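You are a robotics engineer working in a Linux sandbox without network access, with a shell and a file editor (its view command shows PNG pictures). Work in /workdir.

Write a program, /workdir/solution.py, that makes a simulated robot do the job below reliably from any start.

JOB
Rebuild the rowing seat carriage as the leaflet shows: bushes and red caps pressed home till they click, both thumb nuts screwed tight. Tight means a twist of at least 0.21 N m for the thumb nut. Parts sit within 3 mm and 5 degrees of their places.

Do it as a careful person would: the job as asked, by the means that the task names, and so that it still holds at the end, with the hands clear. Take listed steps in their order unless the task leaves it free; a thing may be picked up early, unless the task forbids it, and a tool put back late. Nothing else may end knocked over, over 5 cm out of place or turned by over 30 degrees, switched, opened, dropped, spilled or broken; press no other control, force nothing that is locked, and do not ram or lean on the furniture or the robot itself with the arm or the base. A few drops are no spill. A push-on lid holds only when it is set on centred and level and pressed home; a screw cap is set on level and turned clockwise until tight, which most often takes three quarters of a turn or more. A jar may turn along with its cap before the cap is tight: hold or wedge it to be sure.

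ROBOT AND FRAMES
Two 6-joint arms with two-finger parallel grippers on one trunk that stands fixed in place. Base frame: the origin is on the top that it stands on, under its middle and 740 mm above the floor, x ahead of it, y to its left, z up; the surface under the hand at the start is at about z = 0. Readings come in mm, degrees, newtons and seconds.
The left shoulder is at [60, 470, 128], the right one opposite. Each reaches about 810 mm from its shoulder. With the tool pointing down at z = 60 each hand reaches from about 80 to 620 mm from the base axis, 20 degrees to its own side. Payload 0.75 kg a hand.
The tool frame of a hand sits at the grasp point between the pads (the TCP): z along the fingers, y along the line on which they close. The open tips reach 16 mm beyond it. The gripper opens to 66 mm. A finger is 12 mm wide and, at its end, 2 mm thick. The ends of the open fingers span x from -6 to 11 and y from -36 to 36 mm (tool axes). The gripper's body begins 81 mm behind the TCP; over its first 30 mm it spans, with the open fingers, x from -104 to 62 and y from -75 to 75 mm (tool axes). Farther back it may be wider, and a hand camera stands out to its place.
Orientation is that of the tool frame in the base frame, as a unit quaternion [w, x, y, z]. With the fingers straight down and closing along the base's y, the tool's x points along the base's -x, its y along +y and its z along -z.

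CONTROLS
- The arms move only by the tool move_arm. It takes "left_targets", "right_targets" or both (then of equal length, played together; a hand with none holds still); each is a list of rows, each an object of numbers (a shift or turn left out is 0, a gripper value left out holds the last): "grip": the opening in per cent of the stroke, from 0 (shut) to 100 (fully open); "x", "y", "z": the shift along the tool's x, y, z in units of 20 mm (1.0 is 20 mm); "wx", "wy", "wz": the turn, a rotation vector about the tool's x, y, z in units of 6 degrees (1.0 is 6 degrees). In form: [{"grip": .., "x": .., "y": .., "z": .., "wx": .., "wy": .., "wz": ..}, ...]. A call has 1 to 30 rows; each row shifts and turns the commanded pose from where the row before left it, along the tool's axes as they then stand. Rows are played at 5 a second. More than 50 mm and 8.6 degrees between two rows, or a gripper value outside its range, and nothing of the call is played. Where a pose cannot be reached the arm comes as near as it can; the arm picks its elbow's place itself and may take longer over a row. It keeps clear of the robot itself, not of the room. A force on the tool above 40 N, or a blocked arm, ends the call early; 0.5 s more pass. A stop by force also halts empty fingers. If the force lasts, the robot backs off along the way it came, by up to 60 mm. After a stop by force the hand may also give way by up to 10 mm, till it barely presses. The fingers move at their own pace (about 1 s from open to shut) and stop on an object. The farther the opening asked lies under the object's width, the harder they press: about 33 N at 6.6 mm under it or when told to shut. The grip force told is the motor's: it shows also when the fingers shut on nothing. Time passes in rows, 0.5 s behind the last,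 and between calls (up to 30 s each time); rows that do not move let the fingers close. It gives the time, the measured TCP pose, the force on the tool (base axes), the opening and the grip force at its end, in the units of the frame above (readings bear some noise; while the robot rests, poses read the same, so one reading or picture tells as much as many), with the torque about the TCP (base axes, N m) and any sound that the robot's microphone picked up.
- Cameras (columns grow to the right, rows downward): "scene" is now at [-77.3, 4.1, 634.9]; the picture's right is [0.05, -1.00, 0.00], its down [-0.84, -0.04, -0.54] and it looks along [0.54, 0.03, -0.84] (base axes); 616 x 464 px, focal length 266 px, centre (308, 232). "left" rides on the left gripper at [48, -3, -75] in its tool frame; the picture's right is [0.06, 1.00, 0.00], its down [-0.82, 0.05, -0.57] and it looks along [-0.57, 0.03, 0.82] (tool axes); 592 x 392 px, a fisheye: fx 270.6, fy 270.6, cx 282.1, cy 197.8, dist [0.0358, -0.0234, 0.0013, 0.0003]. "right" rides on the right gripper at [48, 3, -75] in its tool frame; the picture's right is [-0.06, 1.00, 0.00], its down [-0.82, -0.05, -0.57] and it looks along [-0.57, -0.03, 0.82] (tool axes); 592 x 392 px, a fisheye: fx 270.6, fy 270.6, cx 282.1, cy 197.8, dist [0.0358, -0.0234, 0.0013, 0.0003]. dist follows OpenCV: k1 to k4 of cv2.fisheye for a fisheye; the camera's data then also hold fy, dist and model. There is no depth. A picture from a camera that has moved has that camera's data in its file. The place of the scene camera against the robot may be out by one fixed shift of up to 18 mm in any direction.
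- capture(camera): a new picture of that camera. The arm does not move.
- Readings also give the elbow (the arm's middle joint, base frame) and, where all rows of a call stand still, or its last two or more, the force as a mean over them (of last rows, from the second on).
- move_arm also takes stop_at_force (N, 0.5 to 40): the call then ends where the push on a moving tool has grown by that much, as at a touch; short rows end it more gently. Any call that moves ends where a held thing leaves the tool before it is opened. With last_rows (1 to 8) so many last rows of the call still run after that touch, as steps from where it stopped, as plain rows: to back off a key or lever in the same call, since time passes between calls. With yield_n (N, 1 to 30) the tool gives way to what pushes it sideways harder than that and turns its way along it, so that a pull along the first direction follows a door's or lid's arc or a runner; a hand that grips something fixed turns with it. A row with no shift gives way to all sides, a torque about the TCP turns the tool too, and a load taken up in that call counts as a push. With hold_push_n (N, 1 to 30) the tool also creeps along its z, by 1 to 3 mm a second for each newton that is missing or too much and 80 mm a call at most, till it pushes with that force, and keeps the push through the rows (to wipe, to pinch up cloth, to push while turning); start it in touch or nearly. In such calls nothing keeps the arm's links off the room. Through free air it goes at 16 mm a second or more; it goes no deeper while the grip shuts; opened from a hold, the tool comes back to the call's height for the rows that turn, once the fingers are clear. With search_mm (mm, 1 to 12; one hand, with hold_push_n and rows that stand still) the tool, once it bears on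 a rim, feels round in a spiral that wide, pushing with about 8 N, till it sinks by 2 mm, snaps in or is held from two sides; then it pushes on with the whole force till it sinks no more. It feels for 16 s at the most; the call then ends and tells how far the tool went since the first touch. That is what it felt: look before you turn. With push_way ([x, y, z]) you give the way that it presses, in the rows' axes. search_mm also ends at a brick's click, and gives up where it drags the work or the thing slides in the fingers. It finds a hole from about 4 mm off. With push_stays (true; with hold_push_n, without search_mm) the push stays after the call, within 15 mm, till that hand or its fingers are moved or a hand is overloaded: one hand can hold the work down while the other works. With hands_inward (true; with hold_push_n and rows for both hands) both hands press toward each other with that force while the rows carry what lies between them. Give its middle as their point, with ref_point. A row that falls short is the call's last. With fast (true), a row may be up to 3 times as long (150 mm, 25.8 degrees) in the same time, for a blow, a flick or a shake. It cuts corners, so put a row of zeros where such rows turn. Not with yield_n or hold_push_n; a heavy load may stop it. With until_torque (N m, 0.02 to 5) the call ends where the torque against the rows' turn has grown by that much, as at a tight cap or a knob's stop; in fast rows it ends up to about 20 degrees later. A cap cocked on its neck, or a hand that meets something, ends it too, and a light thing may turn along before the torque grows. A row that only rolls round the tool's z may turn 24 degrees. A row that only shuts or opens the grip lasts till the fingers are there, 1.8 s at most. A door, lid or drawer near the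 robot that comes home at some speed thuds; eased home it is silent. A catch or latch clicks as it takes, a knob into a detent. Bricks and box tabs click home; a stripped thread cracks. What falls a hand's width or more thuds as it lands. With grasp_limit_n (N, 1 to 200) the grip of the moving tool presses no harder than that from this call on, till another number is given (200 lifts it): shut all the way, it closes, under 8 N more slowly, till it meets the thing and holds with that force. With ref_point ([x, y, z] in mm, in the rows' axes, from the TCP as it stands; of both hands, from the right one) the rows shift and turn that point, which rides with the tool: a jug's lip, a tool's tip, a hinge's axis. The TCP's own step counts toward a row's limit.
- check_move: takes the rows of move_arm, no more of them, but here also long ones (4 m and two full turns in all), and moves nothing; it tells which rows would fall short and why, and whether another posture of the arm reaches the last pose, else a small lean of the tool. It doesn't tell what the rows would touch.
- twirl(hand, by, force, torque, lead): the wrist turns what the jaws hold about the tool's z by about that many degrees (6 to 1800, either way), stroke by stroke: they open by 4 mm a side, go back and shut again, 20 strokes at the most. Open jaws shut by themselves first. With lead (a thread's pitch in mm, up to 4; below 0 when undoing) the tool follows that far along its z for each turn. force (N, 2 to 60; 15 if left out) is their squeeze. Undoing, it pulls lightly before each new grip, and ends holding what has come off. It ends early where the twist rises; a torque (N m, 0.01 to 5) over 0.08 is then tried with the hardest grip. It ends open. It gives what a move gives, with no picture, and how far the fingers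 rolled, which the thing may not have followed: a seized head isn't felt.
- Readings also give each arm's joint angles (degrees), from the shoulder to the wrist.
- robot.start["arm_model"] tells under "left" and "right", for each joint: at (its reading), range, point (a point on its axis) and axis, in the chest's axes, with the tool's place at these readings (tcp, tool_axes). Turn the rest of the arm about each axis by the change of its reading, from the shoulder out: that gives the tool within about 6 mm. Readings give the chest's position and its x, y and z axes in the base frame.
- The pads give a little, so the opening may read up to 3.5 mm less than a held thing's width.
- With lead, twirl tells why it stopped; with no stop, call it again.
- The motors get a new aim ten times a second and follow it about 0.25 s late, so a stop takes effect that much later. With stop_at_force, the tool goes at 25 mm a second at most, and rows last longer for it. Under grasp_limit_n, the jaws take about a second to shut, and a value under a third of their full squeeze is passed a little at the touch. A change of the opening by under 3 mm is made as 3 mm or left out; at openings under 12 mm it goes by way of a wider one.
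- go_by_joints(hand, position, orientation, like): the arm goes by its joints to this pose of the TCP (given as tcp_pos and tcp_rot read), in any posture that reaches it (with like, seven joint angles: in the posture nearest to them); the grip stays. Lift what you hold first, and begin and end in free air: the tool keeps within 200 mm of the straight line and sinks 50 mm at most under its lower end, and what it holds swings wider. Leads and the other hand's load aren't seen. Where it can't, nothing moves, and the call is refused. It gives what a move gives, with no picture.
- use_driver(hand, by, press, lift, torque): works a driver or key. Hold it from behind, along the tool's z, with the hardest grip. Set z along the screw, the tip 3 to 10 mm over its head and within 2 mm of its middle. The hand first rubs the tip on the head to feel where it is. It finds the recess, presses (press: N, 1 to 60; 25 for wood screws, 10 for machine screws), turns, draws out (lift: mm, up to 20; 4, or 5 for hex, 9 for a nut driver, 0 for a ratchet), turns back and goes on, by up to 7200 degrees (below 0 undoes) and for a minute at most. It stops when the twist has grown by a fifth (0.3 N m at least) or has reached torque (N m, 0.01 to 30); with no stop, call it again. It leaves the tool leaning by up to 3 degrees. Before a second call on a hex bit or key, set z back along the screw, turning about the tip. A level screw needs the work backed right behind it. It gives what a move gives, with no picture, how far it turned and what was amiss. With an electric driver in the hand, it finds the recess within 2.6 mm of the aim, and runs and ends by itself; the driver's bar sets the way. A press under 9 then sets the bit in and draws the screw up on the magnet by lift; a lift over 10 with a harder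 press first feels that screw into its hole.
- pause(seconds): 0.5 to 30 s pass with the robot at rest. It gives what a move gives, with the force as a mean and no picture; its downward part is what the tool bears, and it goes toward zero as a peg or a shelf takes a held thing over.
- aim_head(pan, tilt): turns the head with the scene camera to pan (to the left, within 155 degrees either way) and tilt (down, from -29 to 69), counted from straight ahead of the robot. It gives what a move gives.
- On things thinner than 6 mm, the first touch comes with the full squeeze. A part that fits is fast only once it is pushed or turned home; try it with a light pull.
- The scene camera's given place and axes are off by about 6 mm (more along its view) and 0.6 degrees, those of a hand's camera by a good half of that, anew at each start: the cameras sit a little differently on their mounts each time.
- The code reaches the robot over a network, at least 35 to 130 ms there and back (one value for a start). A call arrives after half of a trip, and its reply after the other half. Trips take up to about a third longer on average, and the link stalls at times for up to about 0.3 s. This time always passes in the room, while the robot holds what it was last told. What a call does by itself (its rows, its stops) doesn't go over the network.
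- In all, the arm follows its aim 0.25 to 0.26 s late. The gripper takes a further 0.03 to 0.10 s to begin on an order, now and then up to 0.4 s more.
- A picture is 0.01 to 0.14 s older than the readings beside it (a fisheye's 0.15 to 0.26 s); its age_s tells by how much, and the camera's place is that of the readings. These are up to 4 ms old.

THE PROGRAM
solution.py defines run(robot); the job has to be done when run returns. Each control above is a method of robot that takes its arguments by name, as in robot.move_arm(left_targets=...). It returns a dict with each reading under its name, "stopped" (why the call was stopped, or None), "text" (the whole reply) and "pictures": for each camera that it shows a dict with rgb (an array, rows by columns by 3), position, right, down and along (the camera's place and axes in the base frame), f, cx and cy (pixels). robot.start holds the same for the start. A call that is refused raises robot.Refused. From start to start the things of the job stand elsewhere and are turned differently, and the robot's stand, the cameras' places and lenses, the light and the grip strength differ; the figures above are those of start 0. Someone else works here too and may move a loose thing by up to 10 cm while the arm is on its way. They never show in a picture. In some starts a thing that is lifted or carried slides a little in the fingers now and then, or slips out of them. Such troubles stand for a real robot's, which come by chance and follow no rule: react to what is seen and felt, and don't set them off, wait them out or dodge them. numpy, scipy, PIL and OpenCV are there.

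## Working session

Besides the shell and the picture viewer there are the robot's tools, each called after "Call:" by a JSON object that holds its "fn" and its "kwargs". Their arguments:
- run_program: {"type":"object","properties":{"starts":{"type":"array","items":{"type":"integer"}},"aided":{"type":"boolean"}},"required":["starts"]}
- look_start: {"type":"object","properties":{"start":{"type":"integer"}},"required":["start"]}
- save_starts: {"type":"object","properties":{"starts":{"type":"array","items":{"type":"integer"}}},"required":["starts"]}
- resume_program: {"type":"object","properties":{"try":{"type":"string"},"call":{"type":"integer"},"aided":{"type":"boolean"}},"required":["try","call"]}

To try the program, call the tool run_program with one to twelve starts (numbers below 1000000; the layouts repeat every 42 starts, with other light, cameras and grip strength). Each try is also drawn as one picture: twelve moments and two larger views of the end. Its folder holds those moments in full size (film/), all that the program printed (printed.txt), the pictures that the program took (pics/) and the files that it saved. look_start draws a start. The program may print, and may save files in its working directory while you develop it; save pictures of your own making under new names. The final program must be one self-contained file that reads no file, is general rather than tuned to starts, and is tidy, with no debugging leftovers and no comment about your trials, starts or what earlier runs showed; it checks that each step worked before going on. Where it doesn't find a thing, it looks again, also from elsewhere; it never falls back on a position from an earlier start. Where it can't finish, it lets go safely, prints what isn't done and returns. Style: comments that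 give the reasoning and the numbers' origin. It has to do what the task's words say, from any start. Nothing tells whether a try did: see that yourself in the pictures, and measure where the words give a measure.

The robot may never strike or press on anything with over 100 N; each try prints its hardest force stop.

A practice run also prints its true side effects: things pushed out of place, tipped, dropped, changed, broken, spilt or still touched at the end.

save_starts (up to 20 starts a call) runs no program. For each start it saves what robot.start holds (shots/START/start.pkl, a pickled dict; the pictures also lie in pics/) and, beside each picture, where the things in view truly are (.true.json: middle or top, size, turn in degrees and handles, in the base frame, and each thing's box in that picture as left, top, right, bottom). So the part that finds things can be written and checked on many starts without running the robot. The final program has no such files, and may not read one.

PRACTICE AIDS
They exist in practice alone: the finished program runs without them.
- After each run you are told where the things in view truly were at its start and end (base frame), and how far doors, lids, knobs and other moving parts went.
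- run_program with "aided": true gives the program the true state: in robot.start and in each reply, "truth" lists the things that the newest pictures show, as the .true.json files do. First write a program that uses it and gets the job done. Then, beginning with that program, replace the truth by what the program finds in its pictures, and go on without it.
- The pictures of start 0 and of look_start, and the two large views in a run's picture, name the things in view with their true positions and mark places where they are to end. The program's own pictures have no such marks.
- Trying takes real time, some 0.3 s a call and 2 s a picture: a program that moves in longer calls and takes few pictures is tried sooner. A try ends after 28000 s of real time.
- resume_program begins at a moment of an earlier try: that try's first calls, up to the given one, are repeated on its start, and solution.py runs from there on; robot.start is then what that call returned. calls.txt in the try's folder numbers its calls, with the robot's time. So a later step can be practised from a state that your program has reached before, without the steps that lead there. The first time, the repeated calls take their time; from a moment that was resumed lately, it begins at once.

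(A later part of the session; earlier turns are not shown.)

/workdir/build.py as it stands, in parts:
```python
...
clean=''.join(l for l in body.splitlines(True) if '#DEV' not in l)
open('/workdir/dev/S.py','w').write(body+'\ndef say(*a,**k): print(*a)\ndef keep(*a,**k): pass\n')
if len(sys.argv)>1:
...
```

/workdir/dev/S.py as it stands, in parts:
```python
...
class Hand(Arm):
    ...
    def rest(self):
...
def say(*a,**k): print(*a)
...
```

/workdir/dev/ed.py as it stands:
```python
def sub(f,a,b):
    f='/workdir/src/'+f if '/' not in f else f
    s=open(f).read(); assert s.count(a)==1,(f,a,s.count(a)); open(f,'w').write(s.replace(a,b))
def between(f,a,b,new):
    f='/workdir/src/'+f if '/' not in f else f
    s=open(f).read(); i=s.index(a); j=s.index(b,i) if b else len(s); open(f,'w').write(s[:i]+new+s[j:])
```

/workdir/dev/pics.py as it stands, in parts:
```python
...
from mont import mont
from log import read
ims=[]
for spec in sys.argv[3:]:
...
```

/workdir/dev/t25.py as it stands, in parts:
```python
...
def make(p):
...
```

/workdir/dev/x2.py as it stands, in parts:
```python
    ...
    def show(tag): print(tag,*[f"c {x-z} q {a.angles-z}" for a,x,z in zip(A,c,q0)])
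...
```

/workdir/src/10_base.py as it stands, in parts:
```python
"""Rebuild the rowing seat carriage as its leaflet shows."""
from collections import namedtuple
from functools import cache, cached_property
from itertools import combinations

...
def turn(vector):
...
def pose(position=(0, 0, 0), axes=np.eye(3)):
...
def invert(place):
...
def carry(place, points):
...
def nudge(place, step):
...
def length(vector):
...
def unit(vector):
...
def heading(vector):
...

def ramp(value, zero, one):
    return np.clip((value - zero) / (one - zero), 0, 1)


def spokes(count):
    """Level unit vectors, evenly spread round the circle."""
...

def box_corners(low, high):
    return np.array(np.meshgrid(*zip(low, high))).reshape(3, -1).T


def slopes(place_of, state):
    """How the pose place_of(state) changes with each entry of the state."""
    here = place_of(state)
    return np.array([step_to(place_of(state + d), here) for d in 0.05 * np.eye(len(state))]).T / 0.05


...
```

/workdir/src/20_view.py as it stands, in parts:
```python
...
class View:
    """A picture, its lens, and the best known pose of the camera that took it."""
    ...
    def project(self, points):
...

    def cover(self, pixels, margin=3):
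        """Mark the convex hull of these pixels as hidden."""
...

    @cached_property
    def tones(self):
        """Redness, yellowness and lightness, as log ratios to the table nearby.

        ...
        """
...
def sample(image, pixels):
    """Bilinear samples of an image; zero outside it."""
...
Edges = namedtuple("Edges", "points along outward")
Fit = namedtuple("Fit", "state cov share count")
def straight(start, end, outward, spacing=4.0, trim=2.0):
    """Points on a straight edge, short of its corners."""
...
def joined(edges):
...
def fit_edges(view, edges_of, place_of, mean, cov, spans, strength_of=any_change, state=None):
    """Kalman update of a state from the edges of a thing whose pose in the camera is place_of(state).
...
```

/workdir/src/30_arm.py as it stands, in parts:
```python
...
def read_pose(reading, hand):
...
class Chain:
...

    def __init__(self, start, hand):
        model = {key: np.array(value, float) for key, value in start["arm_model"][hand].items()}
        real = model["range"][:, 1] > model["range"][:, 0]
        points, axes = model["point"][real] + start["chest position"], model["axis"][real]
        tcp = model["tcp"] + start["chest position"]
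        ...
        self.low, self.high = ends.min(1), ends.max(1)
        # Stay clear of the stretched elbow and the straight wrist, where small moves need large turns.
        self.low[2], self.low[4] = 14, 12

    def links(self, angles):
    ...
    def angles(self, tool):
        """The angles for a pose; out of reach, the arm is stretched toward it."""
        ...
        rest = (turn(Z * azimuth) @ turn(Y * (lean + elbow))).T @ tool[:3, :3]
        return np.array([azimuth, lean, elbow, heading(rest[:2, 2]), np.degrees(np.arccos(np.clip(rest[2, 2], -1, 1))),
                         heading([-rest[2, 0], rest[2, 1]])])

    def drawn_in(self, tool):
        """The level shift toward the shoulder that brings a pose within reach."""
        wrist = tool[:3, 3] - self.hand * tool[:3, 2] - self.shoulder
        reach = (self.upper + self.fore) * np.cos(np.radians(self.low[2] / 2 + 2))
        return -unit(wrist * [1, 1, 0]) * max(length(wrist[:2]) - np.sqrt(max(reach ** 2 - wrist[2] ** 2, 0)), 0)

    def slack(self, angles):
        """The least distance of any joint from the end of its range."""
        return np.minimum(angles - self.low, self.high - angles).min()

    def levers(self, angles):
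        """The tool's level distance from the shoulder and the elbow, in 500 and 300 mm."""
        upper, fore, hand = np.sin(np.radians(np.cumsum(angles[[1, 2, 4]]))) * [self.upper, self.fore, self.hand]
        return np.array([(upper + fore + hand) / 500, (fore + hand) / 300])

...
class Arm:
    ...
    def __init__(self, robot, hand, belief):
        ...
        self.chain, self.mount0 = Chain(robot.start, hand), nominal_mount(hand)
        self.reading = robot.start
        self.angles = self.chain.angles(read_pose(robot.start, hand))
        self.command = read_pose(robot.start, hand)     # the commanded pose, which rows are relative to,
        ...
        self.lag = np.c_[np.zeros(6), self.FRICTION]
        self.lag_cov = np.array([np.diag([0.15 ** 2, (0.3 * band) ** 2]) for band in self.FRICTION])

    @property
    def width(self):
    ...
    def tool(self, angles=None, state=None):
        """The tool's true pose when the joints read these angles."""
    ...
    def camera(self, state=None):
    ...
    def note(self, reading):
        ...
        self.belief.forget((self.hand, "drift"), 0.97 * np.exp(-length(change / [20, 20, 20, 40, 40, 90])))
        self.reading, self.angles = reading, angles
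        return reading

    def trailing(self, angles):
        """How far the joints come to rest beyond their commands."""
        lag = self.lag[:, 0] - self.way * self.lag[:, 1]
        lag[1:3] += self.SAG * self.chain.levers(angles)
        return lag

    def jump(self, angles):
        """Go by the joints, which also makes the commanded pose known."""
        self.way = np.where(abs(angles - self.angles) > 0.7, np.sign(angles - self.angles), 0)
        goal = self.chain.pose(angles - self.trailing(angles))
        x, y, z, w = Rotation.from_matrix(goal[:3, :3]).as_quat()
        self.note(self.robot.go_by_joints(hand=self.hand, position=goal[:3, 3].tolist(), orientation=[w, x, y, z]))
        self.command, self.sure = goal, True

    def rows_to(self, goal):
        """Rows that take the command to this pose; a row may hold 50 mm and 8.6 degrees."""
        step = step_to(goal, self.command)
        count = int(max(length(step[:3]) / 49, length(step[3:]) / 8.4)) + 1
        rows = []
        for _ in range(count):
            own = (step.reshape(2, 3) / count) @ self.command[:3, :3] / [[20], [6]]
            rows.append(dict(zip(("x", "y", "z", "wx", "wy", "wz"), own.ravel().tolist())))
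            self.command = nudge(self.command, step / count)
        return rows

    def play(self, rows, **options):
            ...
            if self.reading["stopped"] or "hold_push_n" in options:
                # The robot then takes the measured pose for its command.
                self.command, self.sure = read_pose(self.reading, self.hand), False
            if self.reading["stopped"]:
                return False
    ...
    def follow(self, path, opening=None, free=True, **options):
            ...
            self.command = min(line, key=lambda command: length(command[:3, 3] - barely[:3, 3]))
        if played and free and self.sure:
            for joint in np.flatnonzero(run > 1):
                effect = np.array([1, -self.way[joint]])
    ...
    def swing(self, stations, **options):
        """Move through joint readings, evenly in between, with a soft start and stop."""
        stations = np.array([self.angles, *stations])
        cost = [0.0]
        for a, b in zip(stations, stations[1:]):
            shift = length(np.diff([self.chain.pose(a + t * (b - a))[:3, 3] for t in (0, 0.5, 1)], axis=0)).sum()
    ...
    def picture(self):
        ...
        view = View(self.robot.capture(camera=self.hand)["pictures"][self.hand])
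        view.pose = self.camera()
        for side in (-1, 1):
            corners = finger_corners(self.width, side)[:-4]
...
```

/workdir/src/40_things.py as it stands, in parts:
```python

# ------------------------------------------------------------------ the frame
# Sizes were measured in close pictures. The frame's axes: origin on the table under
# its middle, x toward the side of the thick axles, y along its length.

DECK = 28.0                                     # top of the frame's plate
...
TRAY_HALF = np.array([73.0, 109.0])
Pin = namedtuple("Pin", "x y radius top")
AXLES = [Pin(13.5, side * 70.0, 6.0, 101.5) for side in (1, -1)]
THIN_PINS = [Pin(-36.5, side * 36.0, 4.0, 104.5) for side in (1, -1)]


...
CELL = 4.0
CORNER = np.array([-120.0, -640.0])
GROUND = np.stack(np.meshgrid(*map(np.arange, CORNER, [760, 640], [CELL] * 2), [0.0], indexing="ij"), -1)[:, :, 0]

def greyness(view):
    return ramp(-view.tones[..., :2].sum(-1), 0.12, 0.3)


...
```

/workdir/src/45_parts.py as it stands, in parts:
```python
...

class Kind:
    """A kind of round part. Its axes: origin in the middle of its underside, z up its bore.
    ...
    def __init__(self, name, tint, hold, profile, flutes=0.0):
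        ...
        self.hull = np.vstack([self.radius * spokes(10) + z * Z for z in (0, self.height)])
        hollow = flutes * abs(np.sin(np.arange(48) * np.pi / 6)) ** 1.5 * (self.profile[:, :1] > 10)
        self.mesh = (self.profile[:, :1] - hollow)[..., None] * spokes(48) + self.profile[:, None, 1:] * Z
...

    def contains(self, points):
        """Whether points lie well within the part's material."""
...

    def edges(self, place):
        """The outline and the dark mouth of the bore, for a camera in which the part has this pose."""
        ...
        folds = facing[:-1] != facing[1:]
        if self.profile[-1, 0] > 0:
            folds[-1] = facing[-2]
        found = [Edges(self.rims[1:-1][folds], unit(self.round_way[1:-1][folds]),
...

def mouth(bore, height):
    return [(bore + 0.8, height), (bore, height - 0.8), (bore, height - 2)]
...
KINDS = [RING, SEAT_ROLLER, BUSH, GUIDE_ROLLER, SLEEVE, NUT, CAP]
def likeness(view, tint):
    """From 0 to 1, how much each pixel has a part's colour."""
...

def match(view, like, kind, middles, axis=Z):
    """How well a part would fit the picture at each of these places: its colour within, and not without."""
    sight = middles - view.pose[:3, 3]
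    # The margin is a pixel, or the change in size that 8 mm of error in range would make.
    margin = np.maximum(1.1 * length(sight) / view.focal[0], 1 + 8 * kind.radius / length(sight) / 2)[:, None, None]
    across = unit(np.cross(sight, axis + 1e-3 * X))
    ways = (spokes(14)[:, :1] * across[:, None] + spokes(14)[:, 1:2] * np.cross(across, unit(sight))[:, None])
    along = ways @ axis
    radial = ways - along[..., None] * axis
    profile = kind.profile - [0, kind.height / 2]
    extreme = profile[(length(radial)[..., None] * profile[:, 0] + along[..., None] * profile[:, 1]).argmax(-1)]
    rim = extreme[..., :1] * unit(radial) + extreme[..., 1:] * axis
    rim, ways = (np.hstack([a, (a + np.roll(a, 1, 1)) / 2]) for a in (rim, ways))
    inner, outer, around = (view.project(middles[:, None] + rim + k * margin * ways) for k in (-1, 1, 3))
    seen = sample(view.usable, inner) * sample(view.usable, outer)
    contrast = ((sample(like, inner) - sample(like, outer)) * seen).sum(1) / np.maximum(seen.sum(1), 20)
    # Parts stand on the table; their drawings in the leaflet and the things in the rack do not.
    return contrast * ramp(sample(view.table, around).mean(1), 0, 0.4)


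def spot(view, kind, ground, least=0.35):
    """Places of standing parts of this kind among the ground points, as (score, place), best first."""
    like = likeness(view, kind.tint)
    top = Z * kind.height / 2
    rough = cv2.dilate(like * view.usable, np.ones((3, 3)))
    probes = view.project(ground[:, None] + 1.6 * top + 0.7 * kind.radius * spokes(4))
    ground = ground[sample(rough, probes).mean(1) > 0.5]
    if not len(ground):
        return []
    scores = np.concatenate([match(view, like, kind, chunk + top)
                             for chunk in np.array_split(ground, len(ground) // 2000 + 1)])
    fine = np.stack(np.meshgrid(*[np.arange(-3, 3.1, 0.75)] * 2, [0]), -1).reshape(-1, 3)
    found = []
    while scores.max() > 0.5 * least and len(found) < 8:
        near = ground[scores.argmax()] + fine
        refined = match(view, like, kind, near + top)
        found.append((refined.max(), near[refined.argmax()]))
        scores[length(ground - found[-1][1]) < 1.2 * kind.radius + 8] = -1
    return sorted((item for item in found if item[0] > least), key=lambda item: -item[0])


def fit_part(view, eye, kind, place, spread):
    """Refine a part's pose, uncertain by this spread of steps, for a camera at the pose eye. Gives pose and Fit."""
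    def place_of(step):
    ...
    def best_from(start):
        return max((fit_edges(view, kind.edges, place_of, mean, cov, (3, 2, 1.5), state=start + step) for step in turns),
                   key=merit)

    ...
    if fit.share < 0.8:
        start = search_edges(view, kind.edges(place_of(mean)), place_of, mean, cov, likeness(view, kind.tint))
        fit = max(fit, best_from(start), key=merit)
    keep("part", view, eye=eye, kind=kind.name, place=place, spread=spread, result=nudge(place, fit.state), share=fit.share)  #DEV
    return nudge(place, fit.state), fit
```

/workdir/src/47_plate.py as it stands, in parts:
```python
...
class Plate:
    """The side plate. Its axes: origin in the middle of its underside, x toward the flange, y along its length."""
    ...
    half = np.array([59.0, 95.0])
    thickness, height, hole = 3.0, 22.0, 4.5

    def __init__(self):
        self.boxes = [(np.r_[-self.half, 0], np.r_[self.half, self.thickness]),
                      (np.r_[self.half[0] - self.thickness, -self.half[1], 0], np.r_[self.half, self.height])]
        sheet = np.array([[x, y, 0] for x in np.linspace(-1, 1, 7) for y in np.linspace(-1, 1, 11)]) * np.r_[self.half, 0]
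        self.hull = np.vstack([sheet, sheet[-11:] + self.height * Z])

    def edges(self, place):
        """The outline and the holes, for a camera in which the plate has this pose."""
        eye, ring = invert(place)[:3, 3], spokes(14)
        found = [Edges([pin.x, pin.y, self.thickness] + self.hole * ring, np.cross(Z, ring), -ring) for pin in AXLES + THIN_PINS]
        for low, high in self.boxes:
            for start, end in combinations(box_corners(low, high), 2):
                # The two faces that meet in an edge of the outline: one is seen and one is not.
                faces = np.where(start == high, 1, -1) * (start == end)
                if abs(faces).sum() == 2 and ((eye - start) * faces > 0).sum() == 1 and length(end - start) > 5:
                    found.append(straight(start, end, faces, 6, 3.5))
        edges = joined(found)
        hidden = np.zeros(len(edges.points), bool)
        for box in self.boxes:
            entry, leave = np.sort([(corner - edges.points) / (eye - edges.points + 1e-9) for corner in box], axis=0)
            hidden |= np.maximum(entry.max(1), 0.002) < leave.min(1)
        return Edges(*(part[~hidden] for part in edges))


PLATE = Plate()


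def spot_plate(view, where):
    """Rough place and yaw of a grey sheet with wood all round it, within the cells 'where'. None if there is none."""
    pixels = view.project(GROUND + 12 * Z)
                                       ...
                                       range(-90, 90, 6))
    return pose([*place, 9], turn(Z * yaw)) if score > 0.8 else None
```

```bash
cd /workdir && sed -n 95,160p runs/015_start0/notes.txt | cut -c1-330; cat runs/015_start0/printed.txt | cut -c1-600
```

```text
[147 p41 t273]    check 0.59 131 [ 0.   0.3 -1.7]
[147 p41 t273] candidate spacer sleeve 3.00 left [ 92.  179.2  20. ] 0.98 -83.68 0
[151 p42 t282] candidate spacer sleeve -3.00 left [ 90.5 180.   20. ] 0.92 -83.96 0
[153 p43 t284]    near 0.90 126 [ 0.2 -0.5 -1.4  0.  -0.2  0. ]
[154 p43 t286]    settle [ 0.4  0.3 -0.7  0.3  0.2  0.3]
[155 p43 t288]    reach [ 0.8 -0.5  0.3  0.3  0.1  0.2] [-0.7, -0.9, 1.4]  []
[156 p43 t290]    grip 15.00 32.80 [0.3, -1.1, 6.2]
[158 p44 t291]    load spacer sleeve 0.82 83 [ 2.   0.1 37.3] [ -0.   -0.2 -57.3] 15.00
[158 p44 t291] hand over 0.02 [200.  60.   0.] -71.12
[160 p45 t294]    load spacer sleeve 0.84 83 [ 2.   0.1 37.4] [  0.1  -0.3 -57.3] 15.00
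[161 p45 t296]    reach [ 1.5 -2.3 -7.4  0.2  0.1  0.4] [-0.3, 0.2, -0.8] row 9 (left hand): the force on the tool changed  []
[163 p45 t299] candidate spacer sleeve 0.01 right [198.6  62.1  20. ] 2 75.38 0
[167 p46 t310] candidate spacer sleeve -5.99 right [197.8  61.5  20. ] 0.93 75.45 0
[169 p47 t312]    near 0.94 126 [-0.1 -0.1  0.3 -0.2 -0.2  0. ]
[170 p47 t313]    settle [-0.1 -1.7 -0.   0.  -0.1  0.2]
[171 p47 t316]    reach [ 0.8 -2.1  0.3 -0.   0.  -0.4] [0.0, -1.1, -0.2]  []
[172 p47 t316]    grip 15.00 32.80 [0.1, -0.1, 4.8]
[174 p48 t318]    load spacer sleeve 0.89 85 [ 4.2 -0.3 37.1] [  0.1   0.7 -57.3] 15.00
[176 p49 t323]    load spacer sleeve 0.96 84 [ 4.3 -0.3 37. ] [  0.2   0.6 -57.3] 15.00
[176 p49 t323]    frame right 1.00 71 [-0.2  0.2  0.1  0.   0.   0.2]
[177 p49 t325]    settle [-0.4 -0.8  3.4  0.2  0.1 -0.1]
[178 p49 t329]    reach [-0.1 -0.1 -2.1 -0.2 -0.1 -0.5] [-1.1, 0.0, 8.8]  []
[181 p50 t331]    check 0.85 126 [ 0.1 -0.4 -1.8]
[181 p50 t331] candidate push cap 0.22 right [ 167.2 -316.     8. ] 0.99 55.10 0
[183 p51 t336] candidate push cap -5.99 right [ 168.8 -316.     8. ] 0.98 54.72 0
[185 p52 t338]    near 0.98 58 [ 0.   0.1 -0.9  0.  -0.1  0. ]
[186 p52 t340]    settle [-0.7  2.1  1.5  0.3 -0.1  0.4]
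[187 p52 t342]    settle [ 0.3 -0.8 -0.1 -0.3  0.1 -0.1]
[188 p52 t344]    reach [0.4 1.7 1.  0.1 0.  0. ] [0.1, -0.4, 2.1]  []
[189 p52 t345]    grip 17.30 32.80 [-0.3, 1.6, 2.6]
[191 p53 t346]    load push cap 1.00 27 [-0.5 -0.  19.3] [  0.8  -0.  -57.3] 17.30
[193 p54 t350]    load push cap 0.93 27 [-0.5 -0.  19.3] [  1.2  -0.1 -57.3] 17.30
[193 p54 t350]    frame right 1.00 78 [-0.8 -0.5  0.1 -0.1  0.1 -0. ]
[194 p54 t352]    settle [ 0.5  0.6  1.4  0.  -0.1  0. ]
[195 p54 t354]    reach [  0.3  -1.2 -16.3  -0.9   0.9  -0. ] [-1.2, -6.1, 23.7]  []
[195 p54 t354] cap None ["right joints allow a turn about the tool's z of: [160.0, -190.0]", 'heard: snap'] [-0.25, 0.1, 0.04] 17.30 [-36.9 -34.9 113.6]
[198 p55 t357] candidate thumb nut 0.03 right [ 283.2 -253.5   12.5] 0.70 44.09 0
[200 p56 t359] candidate thumb nut -5.99 right [ 284.  -252.    12.5] 0.90 29.20 0
[202 p57 t361]    near 0.83 64 [-0.5 -0.1  1.5 -0.  -0.  -5.8]
[203 p57 t363]    settle [ 0.4  1.2  0.8  0.  -0.1 -0.1]
[204 p57 t365]    reach [ 1.2  0.6 -0.4  0.4 -0.  -0. ] [1.5, 0.5, 1.8]  []
[205 p57 t366]    grip 28.50 32.90 [0.3, 0.0, 4.0]
[207 p58 t367]    load thumb nut 0.72 46 [-2.1 -0.  28.8] [ -0.8  -0.1 -57.3] 28.50
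[209 p59 t371]    load thumb nut 0.73 45 [-2.1 -0.  28.8] [ -0.7  -0.2 -57.3] 28.50
[209 p59 t371]    frame right 1.00 71 [ 0.3 -0.8 -0.  -0.   0.  -0.1]
[210 p59 t373]    settle [ 1.5 -0.6  0.1 -0.1  0.1 -0.6]
[211 p59 t374]    settle [-0.6  0.4  0.4  0.1 -0.1  0.3]
[212 p59 t376]    reach [  0.7   1.3 -12.2   0.2  -0.2  -0.1] [-1.2, 0.3, -3.0] row 3 (right hand): the force on the tool changed []
[212 p59 t376] nut stopped in row 3 (right hand): the force on the tool changed by as much as was asked; the commanded pose now lies on the row's line, as far along as the tool got ["right joints allow a turn about the tool's z of: [210.0, -130.0]", "stopped in row 3 (right hand): the force on the tool changed by as much as was 
[213 p59 t439] twirl None ['fingers rolled: 910.0', 'strokes: 8'] [0.0, 0.07, 0.04] 44.80 [ 13.3 -69.9 121.2]
[214 p59 t510] twirl the twist at the wrist rose to the torque asked for ['fingers rolled: 772.0', 'strokes: 7', 'stopped: the twist at the wrist rose to the torque asked for'] [0.0, 0.06, 0.0] 44.50 [ 12.  -70.4 110.2]
solution.py:1333: RuntimeWarning: invalid value encountered in scalar subtract
  more, *grasp = self.right.best_grasp(Part(hand.load.kind, pose(spots[index])), min(best[0] - cost, 3))
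```

```bash
cd /workdir && cp -r src src_ctx3 && python3 - <<'E'
import sys; sys.path.insert(0,'/workdir/dev')
from ed import *
# ---------------- arm
sub('30_arm.py','''        # Stay clear of the stretched elbow and the straight wrist, where small moves need large turns.
        self.low[2], self.low[4] = 14, 12
''','''        # Stay clear of the stretched elbow and the straight wrist, where small moves need large turns,
        # and leave the tool some roll for corrections.
        self.low[2], self.low[4] = 14, 12
        self.low[5], self.high[5] = -166, 166
''')
between('30_arm.py','    def drawn_in(','    def levers(','''    def drawn_in(self, tool):
        """The level shift along the arm that brings a pose within reach."""
        wrist = tool[:3, 3] - self.hand * tool[:3, 2] - self.shoulder
        reach = (self.upper + self.fore) * np.cos(np.radians(self.low[2] / 2 + 2))
        out = length(wrist[:2])
        return unit(wrist * [1, 1, 0]) * (np.clip(out, self.NEAR + 15, np.sqrt(max(reach ** 2 - wrist[2] ** 2, 4e4))) - out)

    def slack(self, angles):
        """The least distance of any joint from the end of its range, with 4 mm of the wrist's way as a degree."""
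        out = np.sin(np.radians(np.cumsum(angles[1:3]))) @ [self.upper, self.fore]
        return min(*(angles - self.low), *(self.high - angles), (out - self.NEAR) / 4)

''')
sub('30_arm.py','''    """

    def __init__(self, start, hand):
        model =''','''    """

    NEAR = 90.0     # the wrist keeps this far from the shoulder's upright axis, where the azimuth would flip

    def __init__(self, start, hand):
        model =''')
sub('30_arm.py','''        self.reading = robot.start
''','''        self.stated_mount = invert(read_pose(robot.start, hand)) @ View(robot.start["pictures"][hand]).pose
        self.reading = robot.start
        self.clicked = False                    # whether a click was heard since this was last cleared
''')
sub('30_arm.py','''        self.lag_cov = np.array([np.diag([0.15 ** 2, (0.3 * band) ** 2]) for band in self.FRICTION])
''','''        self.lag_cov = np.array([np.diag([0.15 ** 2, (0.3 * band) ** 2]) for band in self.FRICTION])
        self.bias = np.zeros(6)                 # what is left of the lag in the present posture
''')
sub('30_arm.py','''        self.reading, self.angles = reading, angles
        return reading
''','''        self.reading, self.angles = reading, angles
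        self.clicked |= bool(re.search(r"heard:.*(snap|click)", reading["text"]))
''')
sub('10_base.py','from collections import','import re\nfrom collections import')
sub('30_arm.py','''        lag = self.lag[:, 0] - self.way * self.lag[:, 1]
''','''        lag = self.bias + self.lag[:, 0] - self.way * self.lag[:, 1]
''')
between('30_arm.py','    def jump(','    def rows_to(','''    def jump(self, angles):
        """Go by the joints, which also makes the commanded pose known."""
        self.way = np.where(abs(angles - self.angles) > 0.7, np.sign(angles - self.angles), 0)
        self.bias[:] = 0
        goal = self.chain.pose(angles - self.trailing(angles))
        x, y, z, w = Rotation.from_matrix(goal[:3, :3]).as_quat()
        try:
            self.note(self.robot.go_by_joints(hand=self.hand, position=goal[:3, 3].tolist(), orientation=[w, x, y, z],
                                              like=list(self.reading[self.hand + "_joint angles"])))
            self.command, self.sure = goal, not self.reading["stopped"]
        except self.robot.Refused:
            say("   jump refused", angles)  #DEV
            self.sure = False

    def lose_command(self):
        """After a stop or a push of its own, the robot takes the measured pose for its command."""
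        self.command, self.sure = read_pose(self.reading, self.hand), False

''')
sub('30_arm.py','''                # The robot then takes the measured pose for its command.
                self.command, self.sure = read_pose(self.reading, self.hand), False
''','''                self.lose_command()
''')
sub('30_arm.py','''        if played and free and self.sure:
            for joint in np.flatnonzero(run > 1):''','''        if played and free and abs(self.angles - at).max() > 5:
            say("   fell short", self.angles - at, at, self.reading["text"][-300:])  #DEV
            self.lose_command()
        if played and free and self.sure:
            for joint in np.flatnonzero((run > 2) & (at[2] > 35)):''')
sub('30_arm.py','''        stations = np.array([self.angles, *stations])
''','''        stations = np.array([self.angles, *stations])
        self.bias[:] = 0
''')
sub('30_arm.py','''        view.pose = self.camera()
''','''        # The arm creeps on a little after a move; the picture tells the readings that go with it.
        self.angles = self.chain.angles(view.pose @ invert(self.stated_mount))
        view.pose = self.camera()
''')
# ---------------- solids
sub('40_things.py','''

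# ------------------------------------------------------------------ the frame
''','''

# ------------------------------------------------------------------ shapes
# Each has a hull of points, and tells the signed distance of points given in its own axes.

class Box:
    def __init__(self, low, high):
        self.low, self.high = np.array(low, float), np.array(high, float)
        self.hull = np.array(list(product(*zip(self.low, self.high))))

    def distance(self, points):
        beyond = np.maximum(self.low - points, points - self.high)
        return length(np.maximum(beyond, 0)) + np.minimum(beyond.max(-1), 0)


class Post:
    def __init__(self, radius, height):
        self.radius, self.height = radius, height
        self.hull = np.vstack([radius * spokes(10) + z * Z for z in (0, height)])

    def distance(self, points):
        beyond = np.stack([length(points[..., :2]) - self.radius, abs(points[..., 2] - self.height / 2) - self.height / 2], -1)
        return length(np.maximum(beyond, 0)) + np.minimum(beyond.max(-1), 0)


# ------------------------------------------------------------------ the frame
''')
between('10_base.py','def box_corners(','def slopes(','')
sub('10_base.py','import combinations','import combinations, product')
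sub('10_base.py','def ramp(','''def off_upright(axis):
    return np.degrees(np.arccos(np.clip(axis[2], -1, 1)))


def ramp(''')
sub('30_arm.py','np.degrees(np.arccos(np.clip(rest[2, 2], -1, 1))),\n                         heading(','off_upright(rest[:, 2]),\n                         heading(')
sub('40_things.py','''Pin = namedtuple("Pin", "x y radius top")
AXLES = [Pin(13.5, side * 70.0, 6.0, 101.5) for side in (1, -1)]
THIN_PINS = [Pin(-36.5, side * 36.0, 4.0, 104.5) for side in (1, -1)]
''','''# Below the height "smooth" nothing on a pin can catch a part.
Pin = namedtuple("Pin", "x y radius top smooth")
AXLES = [Pin(13.5, side * 70.0, 6.0, 101.5, 87.0) for side in (1, -1)]
THIN_PINS = [Pin(-36.5, side * 36.0, 4.0, 104.5, 99.0) for side in (1, -1)]
ALL_PINS = Pin(0.0, 0.0, 0.0, 104.5, 96.0)      # the side plate goes over all four at once
''')
# ---------------- kinds
between('45_parts.py','class Kind:','        hollow =','''class Kind(Post):
    """A kind of round part. Its axes: origin in the middle of its underside, z up its bore.

    profile lists (radius, height) from within the bore, over the underside, up the outside and in over the top.
    holds tells how high the fingertips take it when it stands upright and, unless both ends are alike,
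    upside down. side is how far its axis is off upright when it lies, flutes the depth of a knob's eight hollows.
    """

    def __init__(self, name, tint, holds, profile, side=90.0, flutes=0.0):
        self.name, self.tint, self.holds, self.side, self.flutes = name, tint, holds, side, flutes
        self.profile = np.array(profile, float)
        super().__init__(*self.profile.max(0))
        self.outside = self.profile[self.profile[:, 1].argmin() + 1:self.profile[:, 1].argmax() + 1]
        self.reversible = len(holds) == 1
        self.widths = 2 * (self.outside[:, 0].min() + 0.8), 2 * self.radius
''')
between('45_parts.py','    def contains(','    def edges(','''    def rise(self, axis):
        """How high its middle is above the surface on which it rests with this axis."""
        return (self.profile[:, 0] * length(axis[:2]) - (self.profile[:, 1] - self.height / 2) * axis[2]).max()

    def contains(self, points):
        """Whether points lie well within the part's material."""
        radius = np.interp(points[..., 2], self.outside[:, 1], self.outside[:, 0] - self.flutes, 0, 0)
        off_axis, off_middle = length(points[..., :2]), abs(points[..., 2] - self.height / 2)
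        return (off_axis < radius - 0.2) & (off_axis > self.profile[-1, 0] + 0.3) & (off_middle < self.height / 2 - 0.9)

''')
sub('45_parts.py','''        if self.profile[-1, 0] > 0:
''','''        folds[0] = facing[1]
        if self.profile[-1, 0] > 0:
''')
between('45_parts.py','def mouth(','KINDS =','''def bored(low_bore, outside, high_bore=0.0):
    """A profile from its outside and its bores; their mouths have a chamfer of 0.8 mm."""
    top = outside[-1][1]
    mouth = [(high_bore + 0.8, top), (high_bore, top - 0.8), (high_bore, top - 2)] if high_bore else [(0, top)]
    return [(low_bore, 2), (low_bore, 0.8), (low_bore + 0.8, 0), *outside, *mouth]


def tube(outer, bore, height):
    return bored(bore, [(outer - 0.8, 0), (outer, 0.8), (outer, height - 0.8), (outer - 0.8, height)], bore)


RING = Kind("spacer ring", "black", [1.5], tube(11, 6.5, 8))
SEAT_ROLLER = Kind("seat roller", "white", [28, 28],
                   bored(6.5, [(24.2, 0), (24.8, 0.8), (23, 6), (23, 44), (24.8, 49), (24.2, 49.7)], 9.9))
BUSH = Kind("bronze bush", "bronze", [9, 8.5],
            bored(6.5, [(8.2, 0), (9, 0.8), (9, 12), (13.3, 12.01), (14, 12.7), (14, 15.3), (13.3, 16)], 6.5), side=67)
GUIDE_ROLLER = Kind("guide roller", "blue", [7], tube(15.5, 4.5, 22))
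SLEEVE = Kind("spacer sleeve", "black", [22], tube(8, 4.5, 40))
NUT = Kind("thumb nut", "black", [13, 1.5], bored(4, [(7, 0), (7, 13), (15, 13.01), (15, 25)]), side=58, flutes=1.4)
CAP = Kind("push cap", "red", [4, 4], bored(4, [(9, 0), (9, 13.5), (6.5, 16)]))
''')
between('45_parts.py','def match(','def fit_part(','''def match(view, like, kind, middles, axis=Z):
    """How well a part would fit the picture at each of these places: its colour within, and not without."""
    sight = middles - view.pose[:3, 3]
    # The margin is a pixel, or the change in size that 8 mm of error in range would make.
    margin = np.maximum(1.1 * length(sight) / view.focal[0], 1 + 8 * kind.radius / length(sight) / 2)[:, None, None]
    across = unit(np.cross(sight, axis + 1e-3 * X))
    ways = (spokes(14)[:, :1] * across[:, None] + spokes(14)[:, 1:2] * np.cross(across, unit(sight))[:, None])
    along = ways @ axis
    radial = ways - along[..., None] * axis
    profile = kind.outside - [0, kind.height / 2]
    extreme = profile[(length(radial)[..., None] * profile[:, 0] + along[..., None] * profile[:, 1]).argmax(-1)]
    rim = extreme[..., :1] * unit(radial) + extreme[..., 1:] * axis
    rim, ways = (np.hstack([a, (a + np.roll(a, 1, 1)) / 2]) for a in (rim, ways))
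    inner, outer, around = (view.project(middles[:, None] + rim + k * margin * ways) for k in (-1, 1, 3))
    seen = sample(view.usable, inner) * sample(view.usable, outer)
    contrast = ((sample(like, inner) - sample(like, outer)) * seen).sum(1) / np.maximum(seen.sum(1), 20)
    # Parts rest on the table or the frame; their drawings in the leaflet and the things in the rack do not.
    return contrast * np.maximum(ramp(sample(view.table, around).mean(1), 0, 0.4), middles[:, 2] > DECK)


def spot(view, kind, ground, attitudes, least=0.35):
    """Parts of this kind that rest on the ground points with one of these sets of axes, as (score, pose)."""
    like = likeness(view, kind.tint)
    rough = cv2.dilate(like * view.usable, np.ones((5, 5)))
    rises = [kind.rise(axes[:, 2]) * Z for axes in attitudes]
    probes = view.project(ground[:, None] + 0.8 * kind.height * Z + 0.7 * kind.radius * spokes(4))
    likely = sample(rough, probes).mean(1) > 0.5
    if len(attitudes) > 1:
        likely |= sample(rough, view.project(ground + rises[-1])) > 0.5
    # The leaflet, the floor and the robot are large patches of white or black; no part lies in the midst of one.
    wide = view.project(ground[:, None] + rises[0] + (kind.radius + kind.height / 2 + 8) * spokes(8))
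    ground = ground[likely & (sample(like, wide).mean(1) < 0.6)]
    if not len(ground):
        return []
    scores = np.hstack([[match(view, like, kind, chunk + rise, axes[:, 2]) for axes, rise in zip(attitudes, rises)]
                        for chunk in np.array_split(ground, len(ground) // 2000 + 1)])
    fine = np.stack(np.meshgrid(*[np.arange(-3, 3.1, 0.75)] * 2, [0]), -1).reshape(-1, 3)
    found = []
    while scores.max() > 0.5 * least and len(found) < 8:
        near = length(ground - ground[scores.max(0).argmax()]) < 1.2 * kind.radius + 8
        options = []
        for row in {0, *np.argsort(-scores[:, near].max(1))[:4]}:
            axes, middles = attitudes[row], ground[near][scores[row, near].argmax()] + rises[row] + fine
            refined = match(view, like, kind, middles, axes[:, 2])
            options.append((refined.max(), pose(middles[refined.argmax()] - axes[:, 2] * kind.height / 2, axes)))
        found.append(max(options, key=lambda option: option[0]))
        scores[:, near] = -1
    return [(score, place) for score, place in found if score > least]


''')
sub('45_parts.py','def fit_part(view, eye, kind, place, spread):','def fit_part(view, eye, kind, place, spread, reaches=(7, 5, 3, 2)):')
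sub('45_parts.py','''        return max((fit_edges(view, kind.edges, place_of, mean, cov, (3, 2, 1.5), state=start + step) for step in turns),
                   key=merit)''','''        return max((fit_edges(view, kind.edges, place_of, mean, cov, (*reaches[-2:], 1.5), state=start + step)
                    for step in turns), key=merit)''')
sub('45_parts.py','likeness(view, kind.tint))\n        fit','likeness(view, kind.tint), reaches)\n        fit')
sub('45_parts.py','''Gives pose and Fit."""''','''Gives pose and share."""''')
sub('45_parts.py','    return nudge(place, fit.state), fit\n','    return nudge(place, fit.state), fit.share * min(fit.count / 20, 1)\n')
between('47_plate.py','    def __init__(self):','PLATE = ','''    def __init__(self):
        self.boxes = [Box([*-self.half, 0], [*self.half, self.thickness]),
                      Box([self.half[0] - self.thickness, -self.half[1], 0], [*self.half, self.height])]
        sheet = np.array(list(product(np.linspace(-1, 1, 7), np.linspace(-1, 1, 11), [0]))) * [*self.half, 0]
        self.hull = np.vstack([sheet, sheet[-11:] + self.height * Z])

    def distance(self, points):
        return np.minimum(*(box.distance(points) for box in self.boxes))

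    def edges(self, place):
        """The outline and the holes, for a camera in which the plate has this pose."""
        eye, ring = invert(place)[:3, 3], spokes(14)
        found = [Edges([pin.x, pin.y, self.thickness] + self.hole * ring, np.cross(Z, ring), -ring)
                 for pin in AXLES + THIN_PINS]
        for box in self.boxes:
            for start, end in combinations(box.hull, 2):
                # Of the two faces that meet in an edge of the outline, one is seen and one is not.
                faces = np.where(start == box.high, 1, -1) * (start == end)
                if abs(faces).sum() == 2 and ((eye - start) * faces > 0).sum() == 1 and length(end - start) > 5:
                    found.append(straight(start, end, faces, 6, 3.5))
        edges = joined(found)
        hidden = np.zeros(len(edges.points), bool)
        for box in self.boxes:
            entry, leave = np.sort([(end - edges.points) / (eye - edges.points + 1e-9) for end in (box.low, box.high)], 0)
            hidden |= np.maximum(entry.max(1), 0.002) < leave.min(1)
        return Edges(*(part[~hidden] for part in edges))


''')
sub('47_plate.py','''    thickness, height, hole = 3.0, 22.0, 4.5
''','''    thickness, height, hole = 3.0, 22.0, 4.4
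    widths = thickness, thickness
''')
sub('47_plate.py','''PLATE = Plate()
''','''PLATE = Plate()
# Seen only from afar, the plate may have its flange on either side and lean on something.
ROUGH_PLATE = Box([*-PLATE.half - 8, -10], [*PLATE.half + 8, 45])
''')
sub('47_plate.py','if score > 0.8 else','if score > 0.6 else')
E
cat > src/50_room.py <<'E'


# ------------------------------------------------------------------ what stands where

class Part:
    """A part, its pose, how well it matched, and whether a hand's camera has just seen it."""

    def __init__(self, kind, place, score=1.0, close=False):
        self.kind, self.place, self.score, self.close = kind, place, score, close

    @property
    def middle(self):
        return carry(self.place, Z * self.kind.height / 2)

    @property
    def axis(self):
        return self.place[:3, 2]

    @property
    def lies(self):
        return abs(self.axis[2]) < 0.8

    @property
    def shape(self):
        return ROUGH_PLATE if self.kind is PLATE and not self.close else self.kind

    def end_for_end(self):
        """The pose of a round part that rests in the same place with its ends swapped."""
        axes = turn(180 * (Z if self.lies else self.place[:3, 0])) @ self.place[:3, :3]
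        return pose(self.middle - axes[:, 2] * self.kind.height / 2, axes)


class Room:
    """The loose parts, the work so far, and a map of how high anything else on the table may be."""

    LEVEL = 5.0
    CEILING = 300.0

    def __init__(self, belief):
        self.belief = belief
        self.fitted = []        # Parts, in the frame's axes
        self.upset = set()      # the kinds of which a part may have fallen over
        self.clear()

    def clear(self):
        self.loose = []         # Parts, in the base's axes
        self.heights = np.full(GROUND.shape[:2], self.CEILING)
        self.field = None

    @property
    def lid(self):
        """The side plate once it is fitted, else None."""
        return next((part for part in self.fitted if part.kind is PLATE), None)

    def on_frame(self, skip=None):
        """Pose and shape of the pins and the parts that show on them, but for one pin with its stack."""
        floor = self.lid.place[2, 3] if self.lid else DECK
        things = [(pose([pin.x, pin.y, floor]), Post(pin.radius, pin.top - floor)) for pin in AXLES + THIN_PINS]
        things += [(part.place, part.kind) for part in self.fitted if part is not self.lid and part.place[2, 3] >= floor]
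        return [(self.belief.frame() @ place, shape) for place, shape in things
                if not isinstance(skip, Pin) or length(place[:2, 3] - skip[:2]) > 1]

    def things(self, skip=None, least_score=0.0):
        """Pose and shape of all that has a model, but for one loose part or one pin."""
        frame = self.belief.frame()
        things = [(frame, Box([*-TRAY_HALF, 0], [*TRAY_HALF, DECK])), *self.on_frame(skip)]
        if self.lid:
            things += [(frame, Box([*-PLATE.half, 0], [*PLATE.half, self.lid.place[2, 3]])), (frame @ self.lid.place, PLATE)]
        return things + [(part.place, part.shape) for part in self.loose if part is not skip and part.score > least_score]

    @staticmethod
    def silhouettes(view, things):
        """For each of these things, pixels whose hull it fills."""
        hulls = [carry(place, shape.hull) for place, shape in things]
        return [view.project((points[:, None] + points) / 2).reshape(-1, 2) for points in hulls
                if (carry(invert(view.pose), points)[:, 2] > 0).all()]

    def carve(self, view, reach=np.inf, doubt=3):
        """Lower the map wherever this view sees the table through the air above a cell.

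        doubt is how far, in pixels, the view's aim may be off.
        """
        table = (cv2.GaussianBlur(view.table, (0, 0), 0.8) > 0.4).astype(np.uint8)
        if self.field is None:
            self.clear_beyond_table(view, table)
        # What has a model of its own is not mapped.
        for pixels in self.silhouettes(view, self.things(least_score=0.55)):
            hull = cv2.convexHull(pixels.astype(np.int32))
            cv2.fillConvexPoly(table, hull, 1)
            cv2.polylines(table, [hull], True, 1, 2 * doubt + 4)
        table = cv2.morphologyEx(table, cv2.MORPH_CLOSE, np.ones((3, 3)))
        table = cv2.erode(table * view.usable, cv2.getStructuringElement(cv2.MORPH_ELLIPSE, (2 * doubt + 1,) * 2))
        cells = np.nonzero((self.heights > 0) & (length(GROUND - view.pose[:3, 3]) < reach))
        points, heights = GROUND[cells], self.heights[cells]
        for level in np.arange(0, min(self.CEILING, view.pose[2, 3] - 20), self.LEVEL):
            open_cells = np.flatnonzero(heights > level)
            if len(open_cells):
                heights[open_cells[sample(table, view.project(points[open_cells] + Z * level)) > 0.5]] = level
        self.heights[cells] = heights
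        if self.field is None:
            self.lean_leaflets(view)
        layers = [np.full(self.heights.shape, 99, np.float32)]
        for level in np.arange(0, self.CEILING + 1, self.LEVEL):
            free = (self.heights <= level).astype(np.uint8)
            outside, inside = (np.minimum(cv2.distanceTransform(mask, cv2.DIST_L2, 3), 25) for mask in (free, 1 - free))
            aside = CELL * (outside - inside)
            layers.append(np.minimum(np.clip(aside, -20, 99), np.maximum(layers[-1], -self.LEVEL) + self.LEVEL))
        self.field = np.array(layers[1:])

    def clear_beyond_table(self, view, table):
        """The floor and the wall are no obstacles, though they do not look like the table."""
        top = cv2.morphologyEx((sample(table, view.project(GROUND)) > 0).astype(np.uint8), cv2.MORPH_OPEN, np.ones((7, 7)))
        cv2.fillConvexPoly(top, cv2.convexHull(cv2.findNonZero(top)), 1)
        self.top = cv2.erode(top, np.ones((11, 11)), borderValue=1) > 0
        self.heights[~self.top] = 0

    def lean_leaflets(self, view):
        """A leaflet leans back by 30 degrees, which no view from the front can show."""
        tall = (self.heights > 100) & (GROUND[..., 0] > self.belief.frame()[0, 3] + TRAY_HALF[0])
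        dark = sample(ramp(view.tones[..., 2], -0.5, -0.9), view.project(GROUND))
        paper = (dark * tall).sum(0) < 0.25 * tall.sum(0)
        tall &= cv2.dilate(paper.astype(np.uint8), np.ones((21, 1))).ravel() > 0
        self.heights[tall] = np.minimum(self.heights, 5 + 2 * CELL * np.cumsum(tall, 0))[tall]

    def clearance(self, points, skip=None):
        """Distance of each point from everything but the table, up to 40 mm."""
        cells = np.clip(((points[..., :2] - CORNER) / CELL).round().astype(int), 0, np.array(GROUND.shape[:2]) - 1)
        levels = np.clip(points[..., 2] // self.LEVEL, 0, len(self.field) - 1).astype(int)
        above = np.maximum(points[..., 2] - self.CEILING, 0)
        least = np.minimum(self.field[levels, cells[..., 0], cells[..., 1]] + above, 40)
        low, high = points.reshape(-1, 3).min(0) - 40, points.reshape(-1, 3).max(0) + 40
        for place, shape in self.things(skip):
            hull = carry(place, shape.hull)
            if (hull.max(0) > low).all() and (hull.min(0) < high).all():
                least = np.minimum(least, shape.distance(carry(invert(place), points)))
        return least

    def spare(self, kind):
        return (1 if kind is PLATE else 2) - sum(part.kind is kind for part in self.fitted)

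    def notice(self, view, reach=np.inf):
        """Bring the list of loose round parts up to date with what this view shows."""
        eye = view.pose[:3, 3]
        ground = GROUND[(length(GROUND - eye) < reach) & IN_REACH]
        on_tray = (abs(carry(invert(self.belief.frame()), ground)[:, :2]) < TRAY_HALF - 4).all(1)
        ground[on_tray, 2] = self.lid.place[2, 3] + PLATE.thickness if self.lid else DECK
        view = view.without(self.silhouettes(view, self.on_frame()))
        found = []
        for kind in filter(self.spare, KINDS):
            attitudes, where = [np.eye(3)], ~on_tray
            if kind in self.upset:
                attitudes += [turn(Z * yaw) @ turn(Y * kind.side) for yaw in range(0, 180 if kind.side == 90 else 360, 15)]
                where = slice(None)
            found += [Part(kind, place, score, length(place[:3, 3] - eye) < 230)
                      for score, place in spot(view, kind, ground[where], attitudes)]
        seen = []
        for part in sorted(found, key=lambda part: -part.score):
            if all(length(part.middle[:2] - other.middle[:2]) > part.kind.radius + other.kind.radius for other in seen):
                seen.append(part)

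        def still_possible(part):
            if any(length(part.middle[:2] - other.middle[:2]) < (30 if part.kind is other.kind else 18) for other in seen):
                return False
            around = part.middle + (part.kind.radius + 12) * spokes(8)
            return length(part.middle - eye) > reach - 30 or sample(view.usable, view.project(around)).min() < 0.5

        known = [part for part in self.loose if part.kind is PLATE or still_possible(part)]
        for part in known:
            part.close &= part.kind is PLATE
        # A poor match beyond the number of parts that there are is something else.
        self.loose = []
        for part in sorted(seen + known, key=lambda part: -part.score):
            if part.score > 0.6 or sum(other.kind is part.kind for other in self.loose) <= self.spare(part.kind):
                self.loose.append(part)
E
python3 - <<'E'
import sys; sys.path.insert(0,'/workdir/dev')
from ed import *
sub('40_things.py','''

def greyness(''','''IN_REACH = np.hypot(GROUND[..., 0] - 60, abs(GROUND[..., 1]) - 470) < 730


def greyness(''')
sub('20_view.py','''    @cached_property
    def tones(self):''','''    def without(self, silhouettes):
        """A copy in which these hulls, too, are hidden."""
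        view = copy(self)
        view.tones, view.table, view.usable = self.tones, self.table, self.usable.copy()
        for pixels in silhouettes:
            view.cover(pixels, 2)
        return view

    @cached_property
    def tones(self):''')
sub('10_base.py','from functools','from copy import copy\nfrom functools')
E
```

```text
(no output)
```

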